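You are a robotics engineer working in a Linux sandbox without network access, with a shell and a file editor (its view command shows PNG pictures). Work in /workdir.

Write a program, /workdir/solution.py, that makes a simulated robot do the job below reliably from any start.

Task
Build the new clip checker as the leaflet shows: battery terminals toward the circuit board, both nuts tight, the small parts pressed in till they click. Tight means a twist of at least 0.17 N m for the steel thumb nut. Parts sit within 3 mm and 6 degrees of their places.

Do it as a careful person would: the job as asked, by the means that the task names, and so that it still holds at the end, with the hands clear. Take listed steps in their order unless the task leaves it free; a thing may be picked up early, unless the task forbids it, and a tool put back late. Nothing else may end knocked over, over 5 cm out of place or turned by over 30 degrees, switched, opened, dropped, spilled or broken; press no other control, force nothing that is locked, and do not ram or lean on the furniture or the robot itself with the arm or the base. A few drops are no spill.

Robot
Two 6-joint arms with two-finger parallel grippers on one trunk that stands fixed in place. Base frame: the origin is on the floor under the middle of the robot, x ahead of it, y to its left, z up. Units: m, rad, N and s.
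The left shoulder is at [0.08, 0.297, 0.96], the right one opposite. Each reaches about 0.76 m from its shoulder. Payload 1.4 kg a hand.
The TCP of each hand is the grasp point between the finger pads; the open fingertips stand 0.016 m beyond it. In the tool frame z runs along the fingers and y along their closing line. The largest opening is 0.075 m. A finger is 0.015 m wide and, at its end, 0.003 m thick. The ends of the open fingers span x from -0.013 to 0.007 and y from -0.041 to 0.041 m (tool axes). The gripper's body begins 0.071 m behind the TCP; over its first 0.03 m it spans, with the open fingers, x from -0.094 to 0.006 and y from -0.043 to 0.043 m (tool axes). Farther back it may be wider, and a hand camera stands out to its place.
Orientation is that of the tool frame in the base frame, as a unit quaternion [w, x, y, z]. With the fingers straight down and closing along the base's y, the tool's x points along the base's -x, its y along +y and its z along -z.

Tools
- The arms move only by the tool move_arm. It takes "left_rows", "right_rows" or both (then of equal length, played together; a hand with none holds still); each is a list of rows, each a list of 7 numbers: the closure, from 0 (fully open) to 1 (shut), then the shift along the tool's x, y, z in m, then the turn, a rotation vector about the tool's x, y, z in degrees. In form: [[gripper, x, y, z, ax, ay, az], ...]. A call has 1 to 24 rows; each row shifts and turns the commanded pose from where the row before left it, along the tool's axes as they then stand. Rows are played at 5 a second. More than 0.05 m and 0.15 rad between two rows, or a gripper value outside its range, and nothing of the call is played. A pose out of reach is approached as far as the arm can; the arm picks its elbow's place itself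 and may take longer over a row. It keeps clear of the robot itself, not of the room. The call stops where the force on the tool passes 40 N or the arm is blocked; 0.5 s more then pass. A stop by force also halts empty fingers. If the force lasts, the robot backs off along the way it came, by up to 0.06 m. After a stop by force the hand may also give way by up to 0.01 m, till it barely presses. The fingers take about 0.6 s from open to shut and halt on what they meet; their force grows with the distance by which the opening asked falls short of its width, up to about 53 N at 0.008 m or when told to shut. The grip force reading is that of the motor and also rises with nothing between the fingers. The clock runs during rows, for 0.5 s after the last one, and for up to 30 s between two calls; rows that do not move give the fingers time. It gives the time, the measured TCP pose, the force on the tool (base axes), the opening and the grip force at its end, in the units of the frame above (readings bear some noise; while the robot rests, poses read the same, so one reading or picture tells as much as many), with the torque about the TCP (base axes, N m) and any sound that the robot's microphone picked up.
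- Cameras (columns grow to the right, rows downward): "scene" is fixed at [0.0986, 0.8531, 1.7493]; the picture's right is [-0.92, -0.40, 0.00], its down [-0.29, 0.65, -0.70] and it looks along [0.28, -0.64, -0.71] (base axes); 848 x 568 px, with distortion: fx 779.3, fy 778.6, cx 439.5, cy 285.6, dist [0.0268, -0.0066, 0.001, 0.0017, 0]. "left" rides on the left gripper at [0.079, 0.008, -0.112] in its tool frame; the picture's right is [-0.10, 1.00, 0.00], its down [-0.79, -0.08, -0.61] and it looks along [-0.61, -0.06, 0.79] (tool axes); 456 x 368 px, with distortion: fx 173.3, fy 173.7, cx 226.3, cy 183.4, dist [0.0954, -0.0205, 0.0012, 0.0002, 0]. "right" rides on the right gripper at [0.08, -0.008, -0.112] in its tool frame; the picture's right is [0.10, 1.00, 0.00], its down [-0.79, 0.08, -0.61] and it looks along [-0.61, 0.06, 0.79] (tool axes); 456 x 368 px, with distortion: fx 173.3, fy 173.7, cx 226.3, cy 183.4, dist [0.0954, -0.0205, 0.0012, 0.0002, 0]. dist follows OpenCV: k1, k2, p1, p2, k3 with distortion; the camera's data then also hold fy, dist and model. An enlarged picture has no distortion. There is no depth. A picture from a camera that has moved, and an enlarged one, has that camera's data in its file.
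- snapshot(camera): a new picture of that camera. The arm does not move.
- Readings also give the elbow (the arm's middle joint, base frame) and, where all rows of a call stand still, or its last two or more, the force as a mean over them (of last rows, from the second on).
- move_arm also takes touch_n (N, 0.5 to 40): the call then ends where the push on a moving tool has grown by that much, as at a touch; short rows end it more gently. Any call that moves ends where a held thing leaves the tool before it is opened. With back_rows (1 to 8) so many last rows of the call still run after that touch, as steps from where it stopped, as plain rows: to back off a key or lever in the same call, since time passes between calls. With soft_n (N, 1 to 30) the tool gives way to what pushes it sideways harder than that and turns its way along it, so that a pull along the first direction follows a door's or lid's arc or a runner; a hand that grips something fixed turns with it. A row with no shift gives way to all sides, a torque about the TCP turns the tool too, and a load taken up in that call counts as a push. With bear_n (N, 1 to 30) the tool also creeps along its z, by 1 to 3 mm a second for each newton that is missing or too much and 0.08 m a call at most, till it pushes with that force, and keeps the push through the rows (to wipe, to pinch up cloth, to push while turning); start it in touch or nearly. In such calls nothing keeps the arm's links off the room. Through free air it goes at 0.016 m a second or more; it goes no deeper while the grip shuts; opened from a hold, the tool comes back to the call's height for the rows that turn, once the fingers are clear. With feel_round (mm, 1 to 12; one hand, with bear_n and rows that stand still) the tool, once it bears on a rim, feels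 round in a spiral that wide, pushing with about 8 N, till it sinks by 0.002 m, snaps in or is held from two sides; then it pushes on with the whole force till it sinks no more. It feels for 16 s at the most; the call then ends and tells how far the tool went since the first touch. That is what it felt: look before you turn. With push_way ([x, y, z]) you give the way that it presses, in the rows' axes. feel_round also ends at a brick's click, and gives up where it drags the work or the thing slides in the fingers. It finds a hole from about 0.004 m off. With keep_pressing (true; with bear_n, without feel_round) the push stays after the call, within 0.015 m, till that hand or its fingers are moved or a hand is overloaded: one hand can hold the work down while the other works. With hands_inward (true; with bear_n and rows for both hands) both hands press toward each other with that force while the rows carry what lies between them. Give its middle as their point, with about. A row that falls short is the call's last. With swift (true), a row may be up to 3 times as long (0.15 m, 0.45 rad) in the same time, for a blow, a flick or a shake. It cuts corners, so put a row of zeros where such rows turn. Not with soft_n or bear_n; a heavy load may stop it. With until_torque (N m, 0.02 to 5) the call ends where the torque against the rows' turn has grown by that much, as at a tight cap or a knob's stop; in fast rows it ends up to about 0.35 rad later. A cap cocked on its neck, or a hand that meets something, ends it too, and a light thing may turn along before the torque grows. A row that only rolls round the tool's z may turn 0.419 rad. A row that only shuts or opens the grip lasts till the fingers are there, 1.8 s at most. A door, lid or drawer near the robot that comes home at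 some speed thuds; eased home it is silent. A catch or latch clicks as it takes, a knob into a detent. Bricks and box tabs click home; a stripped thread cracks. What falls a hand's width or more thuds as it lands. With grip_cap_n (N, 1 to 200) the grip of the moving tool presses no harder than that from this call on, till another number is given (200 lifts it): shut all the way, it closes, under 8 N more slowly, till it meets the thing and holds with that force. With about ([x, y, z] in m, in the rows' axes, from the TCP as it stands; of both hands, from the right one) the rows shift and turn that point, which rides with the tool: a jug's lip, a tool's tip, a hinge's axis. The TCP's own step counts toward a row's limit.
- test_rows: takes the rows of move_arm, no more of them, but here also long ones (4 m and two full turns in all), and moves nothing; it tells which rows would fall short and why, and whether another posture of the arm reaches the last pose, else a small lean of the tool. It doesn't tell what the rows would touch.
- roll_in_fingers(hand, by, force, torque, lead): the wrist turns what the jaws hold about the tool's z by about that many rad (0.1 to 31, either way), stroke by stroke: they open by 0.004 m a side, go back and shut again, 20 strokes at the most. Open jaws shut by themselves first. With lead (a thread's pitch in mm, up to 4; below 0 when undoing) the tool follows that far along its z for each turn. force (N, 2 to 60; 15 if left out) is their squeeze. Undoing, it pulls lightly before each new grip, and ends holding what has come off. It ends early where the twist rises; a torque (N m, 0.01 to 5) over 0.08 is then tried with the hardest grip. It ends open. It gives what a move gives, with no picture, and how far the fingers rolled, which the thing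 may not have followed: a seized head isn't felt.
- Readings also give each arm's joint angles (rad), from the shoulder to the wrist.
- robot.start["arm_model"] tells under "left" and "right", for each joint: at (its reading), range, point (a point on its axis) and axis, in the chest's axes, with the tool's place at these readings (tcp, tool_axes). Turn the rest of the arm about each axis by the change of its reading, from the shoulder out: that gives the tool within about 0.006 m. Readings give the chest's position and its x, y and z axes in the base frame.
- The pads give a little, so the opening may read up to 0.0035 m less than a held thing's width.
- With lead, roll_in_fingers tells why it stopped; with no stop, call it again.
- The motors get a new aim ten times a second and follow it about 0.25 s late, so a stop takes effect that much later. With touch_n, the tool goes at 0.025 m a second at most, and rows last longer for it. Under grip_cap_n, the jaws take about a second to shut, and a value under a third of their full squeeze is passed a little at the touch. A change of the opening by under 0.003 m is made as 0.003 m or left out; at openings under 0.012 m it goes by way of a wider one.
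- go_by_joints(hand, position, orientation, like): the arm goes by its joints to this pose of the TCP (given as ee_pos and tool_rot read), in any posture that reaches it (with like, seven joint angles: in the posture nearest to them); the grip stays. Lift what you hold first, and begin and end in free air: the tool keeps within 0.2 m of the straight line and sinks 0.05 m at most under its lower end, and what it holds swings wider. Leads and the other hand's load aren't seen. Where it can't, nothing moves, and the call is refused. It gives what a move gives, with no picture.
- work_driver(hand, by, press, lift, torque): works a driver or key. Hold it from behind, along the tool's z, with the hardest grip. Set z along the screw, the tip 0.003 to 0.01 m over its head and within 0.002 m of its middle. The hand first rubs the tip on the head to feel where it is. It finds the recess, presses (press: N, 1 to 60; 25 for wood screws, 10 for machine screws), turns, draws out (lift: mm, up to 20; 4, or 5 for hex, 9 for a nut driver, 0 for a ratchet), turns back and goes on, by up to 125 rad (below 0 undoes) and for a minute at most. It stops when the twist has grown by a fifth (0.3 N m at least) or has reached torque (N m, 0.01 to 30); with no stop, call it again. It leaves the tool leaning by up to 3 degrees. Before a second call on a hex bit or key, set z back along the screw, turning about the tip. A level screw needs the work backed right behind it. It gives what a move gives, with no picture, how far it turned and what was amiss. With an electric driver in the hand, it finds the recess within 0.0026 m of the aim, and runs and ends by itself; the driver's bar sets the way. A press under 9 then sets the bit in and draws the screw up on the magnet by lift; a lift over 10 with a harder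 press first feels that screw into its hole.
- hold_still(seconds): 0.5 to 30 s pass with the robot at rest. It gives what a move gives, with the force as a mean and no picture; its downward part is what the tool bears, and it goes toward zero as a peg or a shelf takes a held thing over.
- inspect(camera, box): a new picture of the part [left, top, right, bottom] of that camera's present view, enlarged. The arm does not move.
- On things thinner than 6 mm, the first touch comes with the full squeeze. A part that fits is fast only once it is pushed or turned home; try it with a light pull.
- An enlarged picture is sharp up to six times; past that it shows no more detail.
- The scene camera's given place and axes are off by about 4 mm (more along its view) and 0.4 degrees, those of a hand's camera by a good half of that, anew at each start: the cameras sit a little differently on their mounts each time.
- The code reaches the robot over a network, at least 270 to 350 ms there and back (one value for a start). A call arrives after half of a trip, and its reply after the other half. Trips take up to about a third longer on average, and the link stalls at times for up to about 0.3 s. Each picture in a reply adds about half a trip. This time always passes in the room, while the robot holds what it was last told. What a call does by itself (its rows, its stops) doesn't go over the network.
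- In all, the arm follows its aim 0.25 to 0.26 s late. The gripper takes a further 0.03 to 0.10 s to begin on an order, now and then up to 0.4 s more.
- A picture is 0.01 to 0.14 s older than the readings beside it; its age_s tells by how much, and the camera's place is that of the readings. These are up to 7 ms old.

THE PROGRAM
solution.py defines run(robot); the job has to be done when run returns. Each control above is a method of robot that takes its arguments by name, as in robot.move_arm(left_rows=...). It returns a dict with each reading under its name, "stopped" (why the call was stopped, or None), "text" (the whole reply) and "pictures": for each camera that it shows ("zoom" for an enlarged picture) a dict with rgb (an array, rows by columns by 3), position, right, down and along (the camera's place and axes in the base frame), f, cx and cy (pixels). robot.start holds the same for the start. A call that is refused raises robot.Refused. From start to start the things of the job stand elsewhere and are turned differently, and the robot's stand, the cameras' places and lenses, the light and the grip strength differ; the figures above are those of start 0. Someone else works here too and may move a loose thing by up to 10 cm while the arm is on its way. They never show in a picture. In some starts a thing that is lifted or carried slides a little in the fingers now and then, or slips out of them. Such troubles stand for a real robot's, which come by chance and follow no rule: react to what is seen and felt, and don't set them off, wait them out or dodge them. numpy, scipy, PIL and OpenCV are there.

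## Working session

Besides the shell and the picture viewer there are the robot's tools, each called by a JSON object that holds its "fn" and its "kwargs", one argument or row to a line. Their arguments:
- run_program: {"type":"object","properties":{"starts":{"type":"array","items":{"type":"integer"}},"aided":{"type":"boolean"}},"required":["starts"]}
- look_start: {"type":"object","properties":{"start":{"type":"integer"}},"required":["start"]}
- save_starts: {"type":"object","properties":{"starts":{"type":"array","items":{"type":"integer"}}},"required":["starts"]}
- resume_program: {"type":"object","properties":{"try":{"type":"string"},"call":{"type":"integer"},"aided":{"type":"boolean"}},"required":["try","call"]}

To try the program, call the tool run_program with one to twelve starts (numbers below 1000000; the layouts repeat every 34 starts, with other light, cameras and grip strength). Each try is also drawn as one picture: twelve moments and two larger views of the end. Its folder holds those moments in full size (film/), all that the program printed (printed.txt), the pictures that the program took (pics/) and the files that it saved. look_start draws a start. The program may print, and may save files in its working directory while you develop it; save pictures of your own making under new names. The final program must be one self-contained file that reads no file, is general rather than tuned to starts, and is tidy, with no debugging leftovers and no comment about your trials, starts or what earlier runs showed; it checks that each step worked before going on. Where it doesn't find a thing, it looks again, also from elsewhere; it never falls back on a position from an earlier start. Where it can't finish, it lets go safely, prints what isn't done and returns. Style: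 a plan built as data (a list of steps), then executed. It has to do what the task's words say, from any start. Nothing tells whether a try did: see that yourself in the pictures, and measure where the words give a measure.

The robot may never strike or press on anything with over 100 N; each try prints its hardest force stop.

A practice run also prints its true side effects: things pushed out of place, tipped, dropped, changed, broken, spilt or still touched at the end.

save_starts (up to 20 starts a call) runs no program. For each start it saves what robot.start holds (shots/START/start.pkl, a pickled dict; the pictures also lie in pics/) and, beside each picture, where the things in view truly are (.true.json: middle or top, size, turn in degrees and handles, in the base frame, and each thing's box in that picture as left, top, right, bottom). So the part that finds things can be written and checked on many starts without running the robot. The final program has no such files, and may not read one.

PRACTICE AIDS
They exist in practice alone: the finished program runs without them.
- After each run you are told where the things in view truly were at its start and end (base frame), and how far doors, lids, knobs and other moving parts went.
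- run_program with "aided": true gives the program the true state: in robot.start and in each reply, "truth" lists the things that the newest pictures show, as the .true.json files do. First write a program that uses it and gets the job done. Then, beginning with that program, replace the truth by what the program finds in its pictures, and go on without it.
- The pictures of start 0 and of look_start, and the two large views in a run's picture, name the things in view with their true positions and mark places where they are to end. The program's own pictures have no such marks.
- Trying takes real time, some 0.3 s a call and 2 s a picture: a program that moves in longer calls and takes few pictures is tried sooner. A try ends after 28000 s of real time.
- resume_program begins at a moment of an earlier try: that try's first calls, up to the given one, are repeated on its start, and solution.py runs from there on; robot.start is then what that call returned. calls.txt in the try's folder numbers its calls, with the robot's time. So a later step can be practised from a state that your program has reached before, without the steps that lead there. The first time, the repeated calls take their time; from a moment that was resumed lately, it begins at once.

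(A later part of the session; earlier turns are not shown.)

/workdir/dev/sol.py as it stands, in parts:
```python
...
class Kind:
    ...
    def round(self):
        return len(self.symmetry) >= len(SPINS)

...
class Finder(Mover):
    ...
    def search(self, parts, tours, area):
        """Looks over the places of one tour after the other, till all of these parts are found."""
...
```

```bash
cd /workdir/dev; cat src/c_pictures.py; sed -n 60,129p src/b_shapes.py; cat m2.py
```

```text
# ---------------------------------------------------------------- Fitting shapes to pictures

def covered(points, faces):
    """Which points (camera axes) lie behind one of the faces."""
    quads, normals = (np.concatenate(part) for part in zip(*faces))
    ray, flat = points[:, :2] / points[:, 2:], quads[..., :2] / quads[..., 2:]
    low, high = flat.min(1), flat.max(1)
    i, j = np.nonzero((ray[:, :1] > low[:, 0]) & (ray[:, :1] < high[:, 0])
                      & (ray[:, 1:] > low[:, 1]) & (ray[:, 1:] < high[:, 1]))
    side, rel = np.roll(flat, -1, 1)[j] - flat[j], ray[i, None] - flat[j]
    inside = (side[..., 0] * rel[..., 1] - side[..., 1] * rel[..., 0] <= 1e-14).all(1)
    behind = np.sum(normals[j] * (points[i] - quads[j, 0]), 1) < -0.1 * MM
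    return np.bincount(i[inside & behind], minlength=len(points)) > 0


class Picture:
    """An undistorted picture with its camera's pose and its colour gradients."""

    def __init__(self, rgb, f, centre, camera, white):
        self.rgb, self.f, self.centre, self.white = rgb, f, np.array(centre, float), white
        self.size = np.array(rgb.shape[1::-1])
        tone = cv2.GaussianBlur(np.log(rgb.astype(np.float32) + 25), (0, 0), 0.9)
        self.gx, self.gy = (cv2.Sobel(tone, cv2.CV_32F, d, 1 - d, scale=1 / 8) for d in (1, 0))
        self.noise = max(float(np.median(np.sqrt(sum(self.products()[:2]))[::4, ::4])), 0.003)
        self.maps = {}
        self.stand(camera)

    def products(self):
        return [(a * b).sum(2) for a, b in ((self.gx, self.gx), (self.gy, self.gy), (self.gx, self.gy))]

    def stand(self, camera):
        self.camera, self.view, self.screens = camera, inv(camera), []

    def hide_behind(self, things):
        """Edges behind these shapes, each with its pose, are not looked for."""
        self.screens = [shape.front_faces(self.view @ T) for shape, T in things]

    def without(self, shape, T):
        """This picture with the edges of a known shape wiped out."""
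        other, keep = copy.copy(self), np.ones(self.rgb.shape, np.float32)
        col, row = self.outline(shape, T, 1)[1].round().astype(int).T
        keep[row, col] = 0
        keep = cv2.blur(cv2.erode(keep, np.ones((5, 5))), (3, 3))
        other.gx, other.gy, other.maps = self.gx * keep, self.gy * keep, {}
        return other

    def pixels(self, local):
        return local[..., :2] / local[..., 2:] * self.f + self.centre

    def project(self, points):
        return self.pixels(move(self.view, points))

    def scale(self, point):
        """Pixels per metre at a point."""
        return self.f / max(move(self.view, point)[2], 0.05)

    def on_level(self, pixel, z):
        ray = self.camera[:3, :3] @ np.r_[(pixel - self.centre) / self.f, 1]
        return self.camera[:3, 3] + ray * (z - self.camera[2, 3]) / ray[2]

    def shows(self, point, border):
        """Whether a point is in plain view, with a border (m) round it."""
        local, rim = move(self.view, point), border * self.scale(point)
        px = self.pixels(local)
        return (local[2] > 0 and (px > rim).all() and (px < self.size - rim).all()
                and not (self.screens and covered(local[None], self.screens)[0]))

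    def colour(self, points, percentile=50):
        """The colour within the outline of these points."""
        mask = np.zeros(self.rgb.shape[:2], np.uint8)
        cv2.fillConvexPoly(mask, cv2.convexHull(self.project(points).astype(np.int32)), 1)
        return np.percentile(self.rgb[mask > 0], percentile, axis=0) if mask.any() else self.white

    @cached_property
    def spots(self):
        """Points over the bench where edges of several directions come together: things may lie there."""
        scale = self.scale(self.on_level(self.size / 2, MAT))
        xx, yy, xy = self.products()
        weight = (xx + yy) / (xx + yy + (3 * self.noise) ** 2) ** 2
        xx, yy, xy = (cv2.GaussianBlur(layer * weight, (0, 0), 5.5 * MM * scale) for layer in (xx, yy, xy))
        corner = ((xx + yy) / 2 - np.hypot((xx - yy) / 2, xy)) * scale
        rows, cols = np.nonzero((corner == cv2.dilate(corner, np.ones((13, 13)))) & (corner > 120))
        return [self.on_level(np.array(px), MAT + 5 * MM) for px in zip(cols, rows)]

    def outline(self, shape, T, spacing):
        """Points along the visible edges of a shape: in its own frame, as pixels, and their normals."""
        M = self.view @ T
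        ends = move(M, shape.ends)
        front = np.einsum('eki,ei->ek', shape.sides @ M[:3, :3].T, ends[:, 0] + ends[:, 1]) < 0
        use = np.nonzero(np.where(shape.sharp, front[:, 0] | front[:, 1], front[:, 0] != front[:, 1])
                         & (ends[:, :, 2].min(1) > 0.01))[0]
        flat = self.pixels(ends[use])
        along = flat[:, 1] - flat[:, 0]
        stops = np.r_[0, np.cumsum(np.minimum(norm(along, axis=1), 2000))]
        at = np.arange(spacing / 2, stops[-1], spacing)
        k = np.searchsorted(stops, at) - 1
        t = ((at - stops[k]) / (stops[k + 1] - stops[k]))[:, None]
        own = shape.ends[use[k], 0] * (1 - t) + shape.ends[use[k], 1] * t
        local = move(M, own)
        px = self.pixels(local)
        keep = np.nonzero(((px > 3) & (px < self.size - 4)).all(1))[0]
        keep = keep[~covered(local[keep], [shape.front_faces(M)] + self.screens)]
        return own[keep], px[keep], unit(along[k[keep]])[:, ::-1] * (1, -1)

    def strength(self, across, lengthwise):
        g = np.maximum(across - 0.7 * lengthwise, 0) ** 2
        return g / (g + (2.5 * self.noise) ** 2)

    def edges_near(self, px, normal, reach):
        """Offsets and strengths of the picture's edges along each normal."""
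        steps = np.arange(-reach - 1, reach + 2)
        tangent = normal[:, ::-1] * (1, -1)
        gx = gy = 0
        for aside in (-1.5, 0, 1.5):
            at = (px[:, None] + steps[:, None] * normal[:, None] + aside * tangent[:, None]).astype(np.float32)
            gx, gy = (g + cv2.remap(src, at, None, cv2.INTER_LINEAR) / 3 for g, src in ((gx, self.gx), (gy, self.gy)))
        nx, ny = normal.T[:, :, None, None].astype(np.float32)
        across, lengthwise = norm(gx * nx + gy * ny, axis=2), norm(gx * ny - gy * nx, axis=2)
        a, b, c = across[:, :-2], across[:, 1:-1], across[:, 2:]
        value = self.strength(b, lengthwise[:, 1:-1]) * ((b >= a) & (b > c)) * (0.6 + 0.4 * b / (b + 15 * self.noise))
        place = steps[1:-1] + np.clip((c - a) / np.maximum(4 * b - 2 * a - 2 * c, 1e-9), -0.5, 0.5)
        best = np.argsort(-value, 1)[:, :min(5, reach + 1)]
        return np.take_along_axis(place, best, 1), np.take_along_axis(value, best, 1)

    @cached_property
    def directed_edges(self):
        """Edge strength in each of eight directions, from 0 to 255."""
        xx, yy, xy = self.products()
        angle = np.arange(8, dtype=np.float32)[:, None, None] * np.pi / 8
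        c, s = np.cos(angle), np.sin(angle)
        across = np.maximum(xx * c * c + 2 * xy * c * s + yy * s * s, 0)
        value = self.strength(np.sqrt(across), 2.2 * np.sqrt(np.maximum(xx + yy - across, 0)))
        return [(255 * cv2.blur(layer, (3, 3))).astype(np.uint8) for layer in value]

    def slide(self, shape, T, reach, cell):
        """Slides a shape's outline by up to reach (m), in cells of so many pixels: the best worth and pose."""
        scale = self.scale(T[:3, 3])
        n = int(reach * scale / cell / 2) * 2 + 2
        if (cell, n) not in self.maps:
            maps = [cv2.blur(cv2.dilate(layer, np.ones((cell + 1 | 1,) * 2)), (cell | 1,) * 2)[::cell, ::cell]
                    for layer in self.directed_edges]
            maps = [m - 0.5 * cv2.blur(m, (15, 15)) - 0.15 for m in np.float32(maps) / 255]
            maps = np.pad(maps, ((0, 0), (n, n + 1), (n, n + 1)))
            self.maps = {(cell, n): np.lib.stride_tricks.sliding_window_view(maps, (2 * n + 1,) * 2, (1, 2))}
        spacing = max(cell * 1.5, shape.radius * scale / 16)
        _, px, normal = self.outline(shape, T, spacing)
        way = np.round(np.arctan2(normal[:, 1], normal[:, 0]) / np.pi * 8).astype(int) % 8
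        col, row = np.round(px / cell).astype(int).T
        total = self.maps[cell, n][way, row, col].sum(0) * spacing / scale / MM
        row, col = np.unravel_index(np.argmax(total), total.shape)
        return total[row, col], pose(T[:3, :3], self.on_level(
            self.project(T[:3, 3]) + (np.array([col, row]) - n) * cell, T[2, 3]))


@dataclass
class Fit:
    """A pose, the share of its visible edges that the pictures show, and the length of those edges in mm.

    slips tells by how many pixels each picture lies off, and strain how far the pose is from the expected one.
    """
    pose: np.ndarray
    share: float
    length: float
    slips: np.ndarray
    strain: float

    @property
    def worth(self):
        return (self.share - 0.2 - 0.006 * min(self.strain, 10)) * self.length


def refine(shape, T, pictures, spread, prior=None, reaches=(8, 4, 3), slack=0.01 * MM, axes=np.eye(3), slips=0.0):
    """Fits a shape's pose to the edges in pictures.

    spread is the prior's deviation along the given axes; slack is how far each camera's aim may be off.
    """
    prior = T if prior is None else prior
    scales = np.array([picture.scale(T[:3, 3]) for picture in pictures])
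    both = np.kron(np.eye(2), axes)
    stiff = np.diag(np.r_[np.zeros(6), np.repeat((slack * scales) ** -2.0, 2)])
    stiff[:6, :6] = both @ np.diag(spread ** -2.0) @ both.T
    slips = slips + np.zeros((len(pictures), 2))

    def matches(reach):
        for k, picture in enumerate(pictures):
            spacing = max(2.5, min(shape.radius * scales[k], 300) / 36)
            own, px, normal = picture.outline(shape, T, spacing)
            if len(own) > 5:
                yield k, spacing, own, px + slips[k], normal, *picture.edges_near(px + slips[k], normal, reach)

    for reach in reaches:
        found = list(matches(reach))
        for sigma, haste in zip(reach * np.array([0.5, 0.38, 0.29, 0.22]), (1.3, 1.3, 1.3, 1)):
            H, b = stiff.copy(), stiff @ np.r_[offset(T, prior), -slips.ravel()]
            for k, _, own, px, normal, places, values in found:
                lever = own @ T[:3, :3].T
                local = move(pictures[k].view, lever + T[:3, 3])
                g = np.c_[normal, -np.sum(normal * local[:, :2] / local[:, 2:], 1)] * pictures[k].f / local[:, 2:]
                g = g @ pictures[k].view[:3, :3]
                J = np.c_[g, np.cross(lever, g), np.zeros((len(g), slips.size))]
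                J[:, 6 + 2 * k:8 + 2 * k] = normal
                miss = places - np.sum((pictures[k].pixels(local) + slips[k] - px) * normal, 1)[:, None]
                like = values * np.exp(-0.5 * (miss / sigma) ** 2)
                weight = like / (like.sum(1, keepdims=True) + 0.12) / (4 * sigma ** 2)
                H += J.T @ (J * weight.sum(1)[:, None])
                b += J.T @ np.sum(weight * miss, 1)
            step = haste * np.linalg.solve(H, b)
            T, slips = nudge(T, step[:6]), slips + step[6:].reshape(-1, 2)
    seen = length = 0.0
    for k, spacing, own, _, _, places, values in matches(3):
        piece = spacing / scales[k] / MM / len(pictures)
        seen += (values * np.exp(-0.5 * (places / 1.1) ** 2)).max(1).sum() * piece
        length += len(own) * piece
    return Fit(T, seen / max(length, 1e-9), length, slips, offset(T, prior) @ stiff[:6, :6] @ offset(T, prior))


def best_of(fits):
    return max(fits, key=lambda fit: fit.worth)


def polish(shape, fit, pictures, spread, jolt, tries, prior=None, **options):
    """Fits again from jolted poses, to get out of a match with the wrong one of two near edges."""
    prior = fit.pose if prior is None else prior
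    axes = np.kron(np.eye(2), options.get('axes', np.eye(3)))
    for x in np.random.default_rng(0).normal(size=(tries, 6)) * jolt:
        start = nudge(fit.pose, axes @ x)
        fit = best_of([fit, refine(shape, start, pictures, spread, prior, slips=fit.slips, **options)])
    return fit


def locate(shape, guesses, pictures, reach, spread, keep, **options):
    """Slides each guessed pose over the pictures and refines the most promising ones. Gives the best fit."""
    first = pictures[0]
    cell = int(np.clip(round(first.scale(guesses[0][:3, 3]) * (0.7 * MM + shape.radius * 0.025)), 2, 5))
    leaders = sorted((first.slide(shape, T, reach, cell) for T in guesses), key=lambda slid: -slid[0])
    starts = []
    for worth, T in leaders[:keep * len(pictures)]:
        slips = [(0, 0)]
        for picture in pictures[1:]:
            more, there = picture.slide(shape, T, 6 * MM, cell)
            worth += more
            slips.append(picture.project(there[:3, 3]) - picture.project(T[:3, 3]))
        starts.append((worth, T, np.array(slips)))
    return best_of(refine(shape, T, pictures, spread, reaches=(2 * cell + 3, cell + 2, 3), slips=slips, **options)
                   for _, T, slips in sorted(starts, key=lambda start: -start[0])[:keep])
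        return grid(x, y, [self.low[2], self.high[2]])

    def front_faces(self, T):
        """The faces that look toward a camera at the origin, in its axes."""
        quads, normals = move(T, self.quads), self.normals @ T[:3, :3].T
        keep = (np.sum(normals * quads[:, 0], 1) < 0) & (quads[:, :, 2].min(1) > 4 * MM)
        return quads[keep], normals[keep]


STUD = [(6, 4), (6, 38), (3, 38), (3, 53), (2, 54), (0, 54)]
PEG = [(5.5, 4), (5.5, 10), (3, 10), (3, 16), (1.6, 19), (0, 19)]
STANDOFF = [(5.5, 4), (5.5, 10), (0, 10)]
CASE = Shape(boxed(160, 120, [(0, 0), (0, 38), (3, 38), (3, 4), (None, 4)]),
             box_socket(55.5, 35.8, 2.05, 4, 7, -35, 26, 1.35), box_socket(54, 31.7, 2.05, 4, 7, -35, -26, 1.35),
             turned(PEG, 15, 36), turned(PEG, 43, -36), turned(STANDOFF, 51, 36), turned(STANDOFF, 11, -36),
             turned(STUD, -70, 12), turned(STUD, 70, 12))
BOARD = Shape(boxed(56, 88, [(None, 0), (0, 0), (0, 2), (None, 2)]),
              turned([(3.4, 2), (3.4, 0)], -16, 36), turned([(3.4, 2), (3.4, 0)], 12, -36),
              boxed(14.8, 21.8, [(0, 2), (0, 18.6), (None, 18.6)], -13.6, 0),
              box_socket(19.8, 23.8, 1.95, 2, 7, 14, 21), round_socket(11.5, 8.45, 2, 7, 14, -14.1))
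PANEL = Shape(boxed(160, 120, [(None, 0), (0, 0), (0, 3.5), (None, 3.5)]),
              *[turned([(3.55, 3.5), (3.55, 0)], x, 12) for x in (-70, 70)],
              box_socket(37.8, 35.7, 3.45, 3.5, 14.6, -25, 18), box_socket(28.75, 21.65, 2.9, 3.5, 8.6, -35, -37),
              *[round_socket(10.4, 7.45, 3.5, 8.6, 22, y) for y in (40, 12, -16)],
              round_socket(12.45, 9.45, 3.5, 8.6, 19, -43))
BATTERY = Shape(block(46, 26, 17, 0.85, 0.85, x=-1.5),
                *[turned([(3.1, 21.5), (3.1, 24.5), (0, 24.5)], y, sides=16)[..., [2, 0, 1]] for y in (-6.3, 6.3)])
GOLD_BAND = grid([10, 21.5], [-13, 13], [-7.5, 7.5]) * MM
BALLAST = Shape(block(50, 30, 16, 0.8, 0.8))
RELAY = Shape(block(15, 19, 18, 1))
NEST = Shape(np.r_[block(30, 28, 22.6, 0.8)[:-1], boxed(11.7, 9, [(0, 11.3), (0, -1.2), (None, -1.2)])])
ROCKER_TOP = [boxed(9, 10.8, [(0, 6), (0, 6.9), (None, 6.9)], x) for x in (-4.5, 4.5)]
for half in ROCKER_TOP:
    half[1:, :, 2] += abs(half[1:, :, 0]) * 0.21
ROCKER = Shape(block(22, 15, 15, 1) - 1.5 * MM * UP, *ROCKER_TOP)
BUZZER = Shape(turned([(0, 0), (7.1, 0), (8, 1), (8, 16), (1.6, 16), (1.6, 16.2), (0, 16.2)], z=-8))
KEY = Shape(turned([(0, 0), (8, 0), (9, 1), (9, 16), (8, 17), (0, 17)], z=-8.5))
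LENS = Shape(turned([(0, 0), (6.1, 0), (7, 0.9), (7, 13.8), (5.8, 16.3), (3.6, 17.4), (0, 18)], z=-9))
NUT = Shape(turned([(3.25, 0.8), (4.1, 0), (7, 0), (7, 4), (11.4, 4), (12.2, 5), (12.2, 13), (11.4, 14), (3.25, 14),
                    (3.25, 0.8)], z=-7))

# A finger's cross-sections in the tool frame: z, back x, front x, inner y and outer y from the pad.
FINGER = np.array([[-62, -94, 8, 3.3, 27.5], [-48, -64, 7.7, 2.6, 21.8], [-33, -46.5, 7.4, 1.9, 15.7],
                   [-11, -28.2, 7, 0.75, 7.4], [16, -5.5, 6.5, 0.15, 3]])
FINGERTIP, WIDEST = 16 * MM, 75 * MM


def fingers(opening):
    lofts = []
    for side in (-1, 1):
        rings = [boxed(front - back, outer - inner, [(0, z)], (front + back) / 2,
                       side * (opening / MM + inner + outer) / 2)[0] for z, back, front, inner, outer in FINGER]
        lofts.append(np.array(rings + [np.tile(rings[-1].mean(0), (4, 1))]))
    return Shape(*lofts)


@lru_cache(None)
def hand_points(opening):
    """Points on the fingers' ends, and on the rest of the hand with its camera, for an opening in whole mm."""
    def section(z, count):
        back, front, inner, outer = (np.interp(z, FINGER[:, 0], column) for column in FINGER.T[1:])
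        y = opening / 2 + np.array([inner, outer])
        return grid(np.linspace(back, front, count), np.r_[y, -y], [z])

    ends = [section(z, 5 + (16 - z) // 4) for z in (16, 13, 10, 6, 2, -3, -8, -14)]
    rest = [section(z, 9) for z in (-22, -30, -38, -46, -54, -62)]
    rest.append(grid(np.linspace(-94, 6, 10), np.linspace(-1, 1, 9) * max(43, opening / 2 + 28), [-66, -90]))
    rest.append(grid([68, 84, 100], [-22, -8, 8, 22], [-98, -130]))
    rest.append(grid([-90, -74, -44, -14, 14, 40], [-28, 0, 28], [-112]))
    return np.concatenate(ends) * MM, np.concatenate(rest) * MM
"""dry run of all steps with stubbed vision: m2.py START.."""
import os,sys,time; sys.path.insert(0,'/workdir/dev')
from m1 import *
import sol,pickle; os.makedirs(f'/tmp/m/p{os.getpid()}',exist_ok=True); os.chdir(f'/tmp/m/p{os.getpid()}')
class Dry(Builder):
    def sight_part(s,arm,part,expected,tilt=0): return expected
    def sight_held(s,part,grip): part.pose=grip.arm.pose@inv(grip.seat)
    def sight_case(s,*a): return s.bench.case
    def measure(s,part,expected): part.pose=expected
    def pick(s,part,grip): s.robot.width=grip.width-1.5e-3; super().pick(part,grip)
    def screw_down(s,step,part): s.robot.width=0.0225; s.robot.strokes=0; return super().screw_down(step,part)
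    def insert(s,step,part,grip,T): s.robot.snap=step.part!='rocker'; r=super().insert(step,part,grip,T); return r
    def push_home(s,step,part): s.robot.snap=True; s.robot.width=0; return super().push_home(step,part)
    def find_again(s,part): raise Hopeless('lost '+part.name)
class M(Mock):
    width=0; snap=False; strokes=0
    def move_arm(s,**k):
        r=Mock.move_arm(s,**k); r['text']='heard: snap' if s.snap else ''; r['stopped']=None
        for h in ('left','right'): r[h+'_gripper_width']=max(r[h+'_gripper_width'],s.width)
        if 'until_torque' in k:
            s.strokes+=1
            if s.strokes>3: r['stopped']='the torque grew'
        return r
low=Arm.lower
Arm.lower=lambda s,T,beyond,point: low(s,T,0.0005,point)
for st in map(int,sys.argv[1:]):
    open('log.txt','w'); m=M(st); m.mounts={h:inv(m.T[h])@camera_pose(m.start['pictures'][h]) for h in m.T}
    F=Dry(m,Bench([Part(s.part) for s in PLAN])); load_state(F,f'/workdir/dry/{st}.pkl'); F.active=F.arms[0]; out=[]
    for step in PLAN:
        t=time.time(); n=m.rows
        try: F.carry_out(step); out.append(f'{step.part[:6]} {m.rows-n}r {time.time()-t:.0f}s')
        except Hopeless as e:
            out.append(f'{step.part} FAIL {e}'); p=F.choose(step); F.bench.build_in(p,F.place_of(step))
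    F.withdraw(); print(st,' | '.join(out),flush=True); os.rename('log.txt',f'/tmp/m/log{st}.txt')
```

```bash
cd /workdir/runs; python3 - <<'E'
import re,glob,collections,numpy as np
D=collections.defaultdict(list)
for f in glob.glob('03[0-2]_start*/log.txt'):
    step=None; prev=''
    for l in open(f):
        m=re.search(r'STEP \d+ (.*) cpu',l)
        if m: step=m.group(1)
        m=re.search(r'fit\d+ case pics .* share ([\d.]+) len (\d+) .* moved \[(.*)\]',l)
        if m and step:
            v=np.array(m.group(3).split(),float)
            D[step,'held' in prev].append((float(m.group(1)),int(m.group(2)),np.sum((v/[4,4,2,.6,.6,.6])**2)))
        prev=l
for k in sorted(D):
    a=np.array(D[k]); print(k,len(a),'share',np.percentile(a[:,0],[0,10,50]).round(2),'len',np.percentile(a[:,1],[0,10,50,90]).round(),'strain',np.percentile(a[:,2],[50,90,97,100]).round(1))
E
sed -n 1,60p /workdir/dev/src/b_shapes.py; cat /workdir/dev/t52.py
```

```text
('ballast', False) 24 share [0.34 0.41 0.46] len [1543. 1760. 2184. 2800.] strain [ 1.   2.1  5.  11.2]
('ballast', True) 34 share [0.31 0.36 0.5 ] len [ 901. 1393. 1676. 1972.] strain [1.5 5.  6.1 9.2]
('battery', False) 18 share [0.33 0.43 0.51] len [1435. 1610. 1835. 2263.] strain [0.8 1.5 2.3 3. ]
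('battery', True) 21 share [0.41 0.44 0.51] len [1117. 1150. 1376. 2041.] strain [1.1 2.8 3.6 4.1]
('buzzer', False) 18 share [0.38 0.4  0.52] len [1333. 1376. 1802. 2447.] strain [0.9 2.9 3.6 4.2]
('buzzer', True) 19 share [0.39 0.4  0.52] len [1579. 1884. 1955. 2243.] strain [0.5 2.5 2.6 2.7]
('circuit board', False) 12 share [0.4  0.43 0.5 ] len [2140. 2508. 2680. 3401.] strain [0.9 2.1 3.1 3.6]
('circuit board', True) 13 share [0.42 0.43 0.52] len [1735. 1830. 2083. 2441.] strain [0.9 1.6 1.7 1.8]
('green lens', False) 3 share [0.61 0.61 0.63] len [1124. 1165. 1329. 1651.] strain [1.  1.1 1.1 1.1]
('green lens', True) 6 share [0.54 0.55 0.57] len [1244. 1323. 1565. 1747.] strain [2.1 2.9 3.2 3.3]
('key top', False) 80 share [0.41 0.5  0.61] len [ 729.  848. 1598. 2297.] strain [1.3 2.2 3.4 4.2]
('key top', True) 24 share [0.5  0.52 0.58] len [ 891.  949. 1168. 1494.] strain [1.  1.9 3.2 4.1]
('nest', False) 9 share [0.53 0.55 0.58] len [1295. 1532. 1769. 3020.] strain [1.2 1.9 2.8 3.2]
('nest', True) 8 share [0.55 0.56 0.57] len [1530. 1632. 1818. 1996.] strain [1.1 1.7 1.8 1.8]
('nut', False) 40 share [0.47 0.54 0.64] len [ 284.  507. 1047. 1672.] strain [1.5 3.6 5.5 7.8]
('nut', True) 24 share [0.46 0.53 0.62] len [ 661.  728. 1332. 1532.] strain [ 1.3  4.7 10.1 20.6]
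('orange lens', False) 9 share [0.53 0.55 0.59] len [ 690.  700.  899. 1625.] strain [1.2 2.2 2.8 3. ]
('orange lens', True) 6 share [0.56 0.56 0.59] len [ 909.  910. 1055. 1140.] strain [ 1.5  8.9 13.9 16. ]
('panel', False) 16 share [0.4  0.42 0.46] len [ 315.  458. 1511. 4140.] strain [ 5.7 16.9 26.3 32.5]
('panel', True) 25 share [0.   0.21 0.66] len [   0.   40.  796. 1399.] strain [ 0.6  1.9 19.6 62.5]
('red lens', False) 9 share [0.54 0.55 0.59] len [1346. 1364. 1795. 2061.] strain [1.4 2.4 2.4 2.4]
('red lens', True) 8 share [0.57 0.58 0.61] len [1528. 1648. 1820. 2002.] strain [1.7 2.7 2.9 3. ]
('relay', False) 15 share [0.41 0.41 0.56] len [1142. 1288. 1552. 2500.] strain [1.7 2.1 2.8 3.2]
('relay', True) 20 share [0.43 0.48 0.52] len [1151. 1191. 1452. 2281.] strain [0.5 1.2 1.4 1.6]
('rocker', False) 6 share [0.5  0.52 0.57] len [ 952. 1100. 1709. 2573.] strain [1.1 2.8 3.5 3.7]
('rocker', True) 6 share [0.48 0.5  0.56] len [1453. 1464. 1642. 1908.] strain [2.6 4.8 5.1 5.2]
# ---------------------------------------------------------------- Shapes (all sizes in mm)

def turned(profile, x=0, y=0, z=0, sides=24):
    """Rings of a round body from (radius, height) pairs, listed from below outward and up."""
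    a = np.arange(sides) * 2 * np.pi / sides
    return MM * np.array([np.c_[x + r * np.cos(a), y + r * np.sin(a), z + h + 0 * a] for r, h in profile])


def boxed(length, width, profile, x=0, y=0, z=0):
    """Rings of a box from (inset, height) pairs; an inset of None closes the face."""
    corners = np.array([[1, 1], [-1, 1], [-1, -1], [1, -1]])
    halves = [(0, 0) if inset is None else (length / 2 - inset, width / 2 - inset) for inset, _ in profile]
    return MM * np.array([np.c_[corners * half + (x, y), [z + h] * 4] for half, (_, h) in zip(halves, profile)])


def round_socket(outer, inner, floor, top, x, y):
    return turned([(outer, floor), (outer, top), (inner + 0.9, top), (inner, top - 1), (inner, floor)], x, y)


def box_socket(length, width, wall, floor, top, x, y, chamfer=0.9):
    profile = [(0, floor), (0, top), (wall - chamfer, top), (wall, top - 1.1 * chamfer), (wall, floor)]
    return boxed(length, width, profile, x, y)


def block(length, width, height, foot, top=0.0, x=0):
    """A box about its middle, with chamfers at its foot and its top."""
    profile = [(None, 0), (foot, 0), (0, foot), (0, height - top)] + [(top, height)] * (top > 0) + [(None, height)]
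    return boxed(length, width, profile, x, z=-height / 2)


class Shape:
    """A body made of lofted rings, as faces that hide things and edges that can be seen."""

    def __init__(self, *lofts):
        self.lofts, quads, normals, edges = lofts, [], [], []
        for rings in lofts:
            after = np.roll(rings, -1, 1)
            quad = np.stack([rings[:-1], after[:-1], after[1:], rings[1:]], 2)
            n = unit(np.cross(quad[:, :, 2] - quad[:, :, 0], quad[:, :, 3] - quad[:, :, 1]))
            border = np.zeros(rings.shape[:2] + (1,))
            border[[0, -1]] = 1
            edges.append(np.concatenate([rings, after, np.r_[n[:1], n], np.r_[n, n[-1:]], border], 2))
            edges.append(np.concatenate([rings[:-1], rings[1:], n, np.roll(n, 1, 1), 0 * border[1:]], 2))
            quads.append(quad.reshape(-1, 4, 3))
            normals.append(n.reshape(-1, 3))
        self.quads, self.normals = np.concatenate(quads), np.concatenate(normals)
        e = np.concatenate([edge.reshape(-1, 13) for edge in edges])
        bend = np.where(e[:, 12] > 0, 0, np.sum(e[:, 6:9] * e[:, 9:12], 1))
        keep = (norm(e[:, 3:6] - e[:, :3], axis=1) > 1e-5) & (bend < 0.9999)
        self.ends, self.sides = e[keep, :6].reshape(-1, 2, 3), e[keep, 6:12].reshape(-1, 2, 3)
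        self.sharp = bend[keep] < 0.8
        self.points = np.unique(self.quads.reshape(-1, 3).round(6), axis=0)
        self.low, self.high = self.points.min(0), self.points.max(0)
        self.radius = float(norm(self.points, axis=1).max())

    @cached_property
    def bulk(self):
        """Points that stand for the whole body in tests for room."""
        x, y = (np.linspace(a, b, int((b - a) / (9 * MM)) + 2) for a, b in zip(self.low[:2], self.high[:2]))
        return grid(x, y, [self.low[2], self.high[2]])
from sv import *
for run in sys.argv[1:]:
    prev={}
    n=1
    while os.path.exists(f'/workdir/runs/{run}/seen/{n}.pkl'):
        d=pickle.load(open(f'/workdir/runs/{run}/seen/{n}.pkl','rb')); side=1 if d['arm']=='left' else -1
        o=offset(forward(side,d['ordered']),forward(side,d['joints']))
        p=prev.get(side,np.zeros(6))
        if norm((o-p)[:3])>9*MM and norm(o[:3])>10*MM: print(run,n,d['arm'],'off',(o[:3]*1e3).round(0),(o[3:]/DEG).round(1),'was',(p[:3]*1e3).round(0),'q',d['joints'].round(2),'dq',((d['ordered']-d['joints'])*1e3).round(0))
        prev[side]=o; n+=1
```

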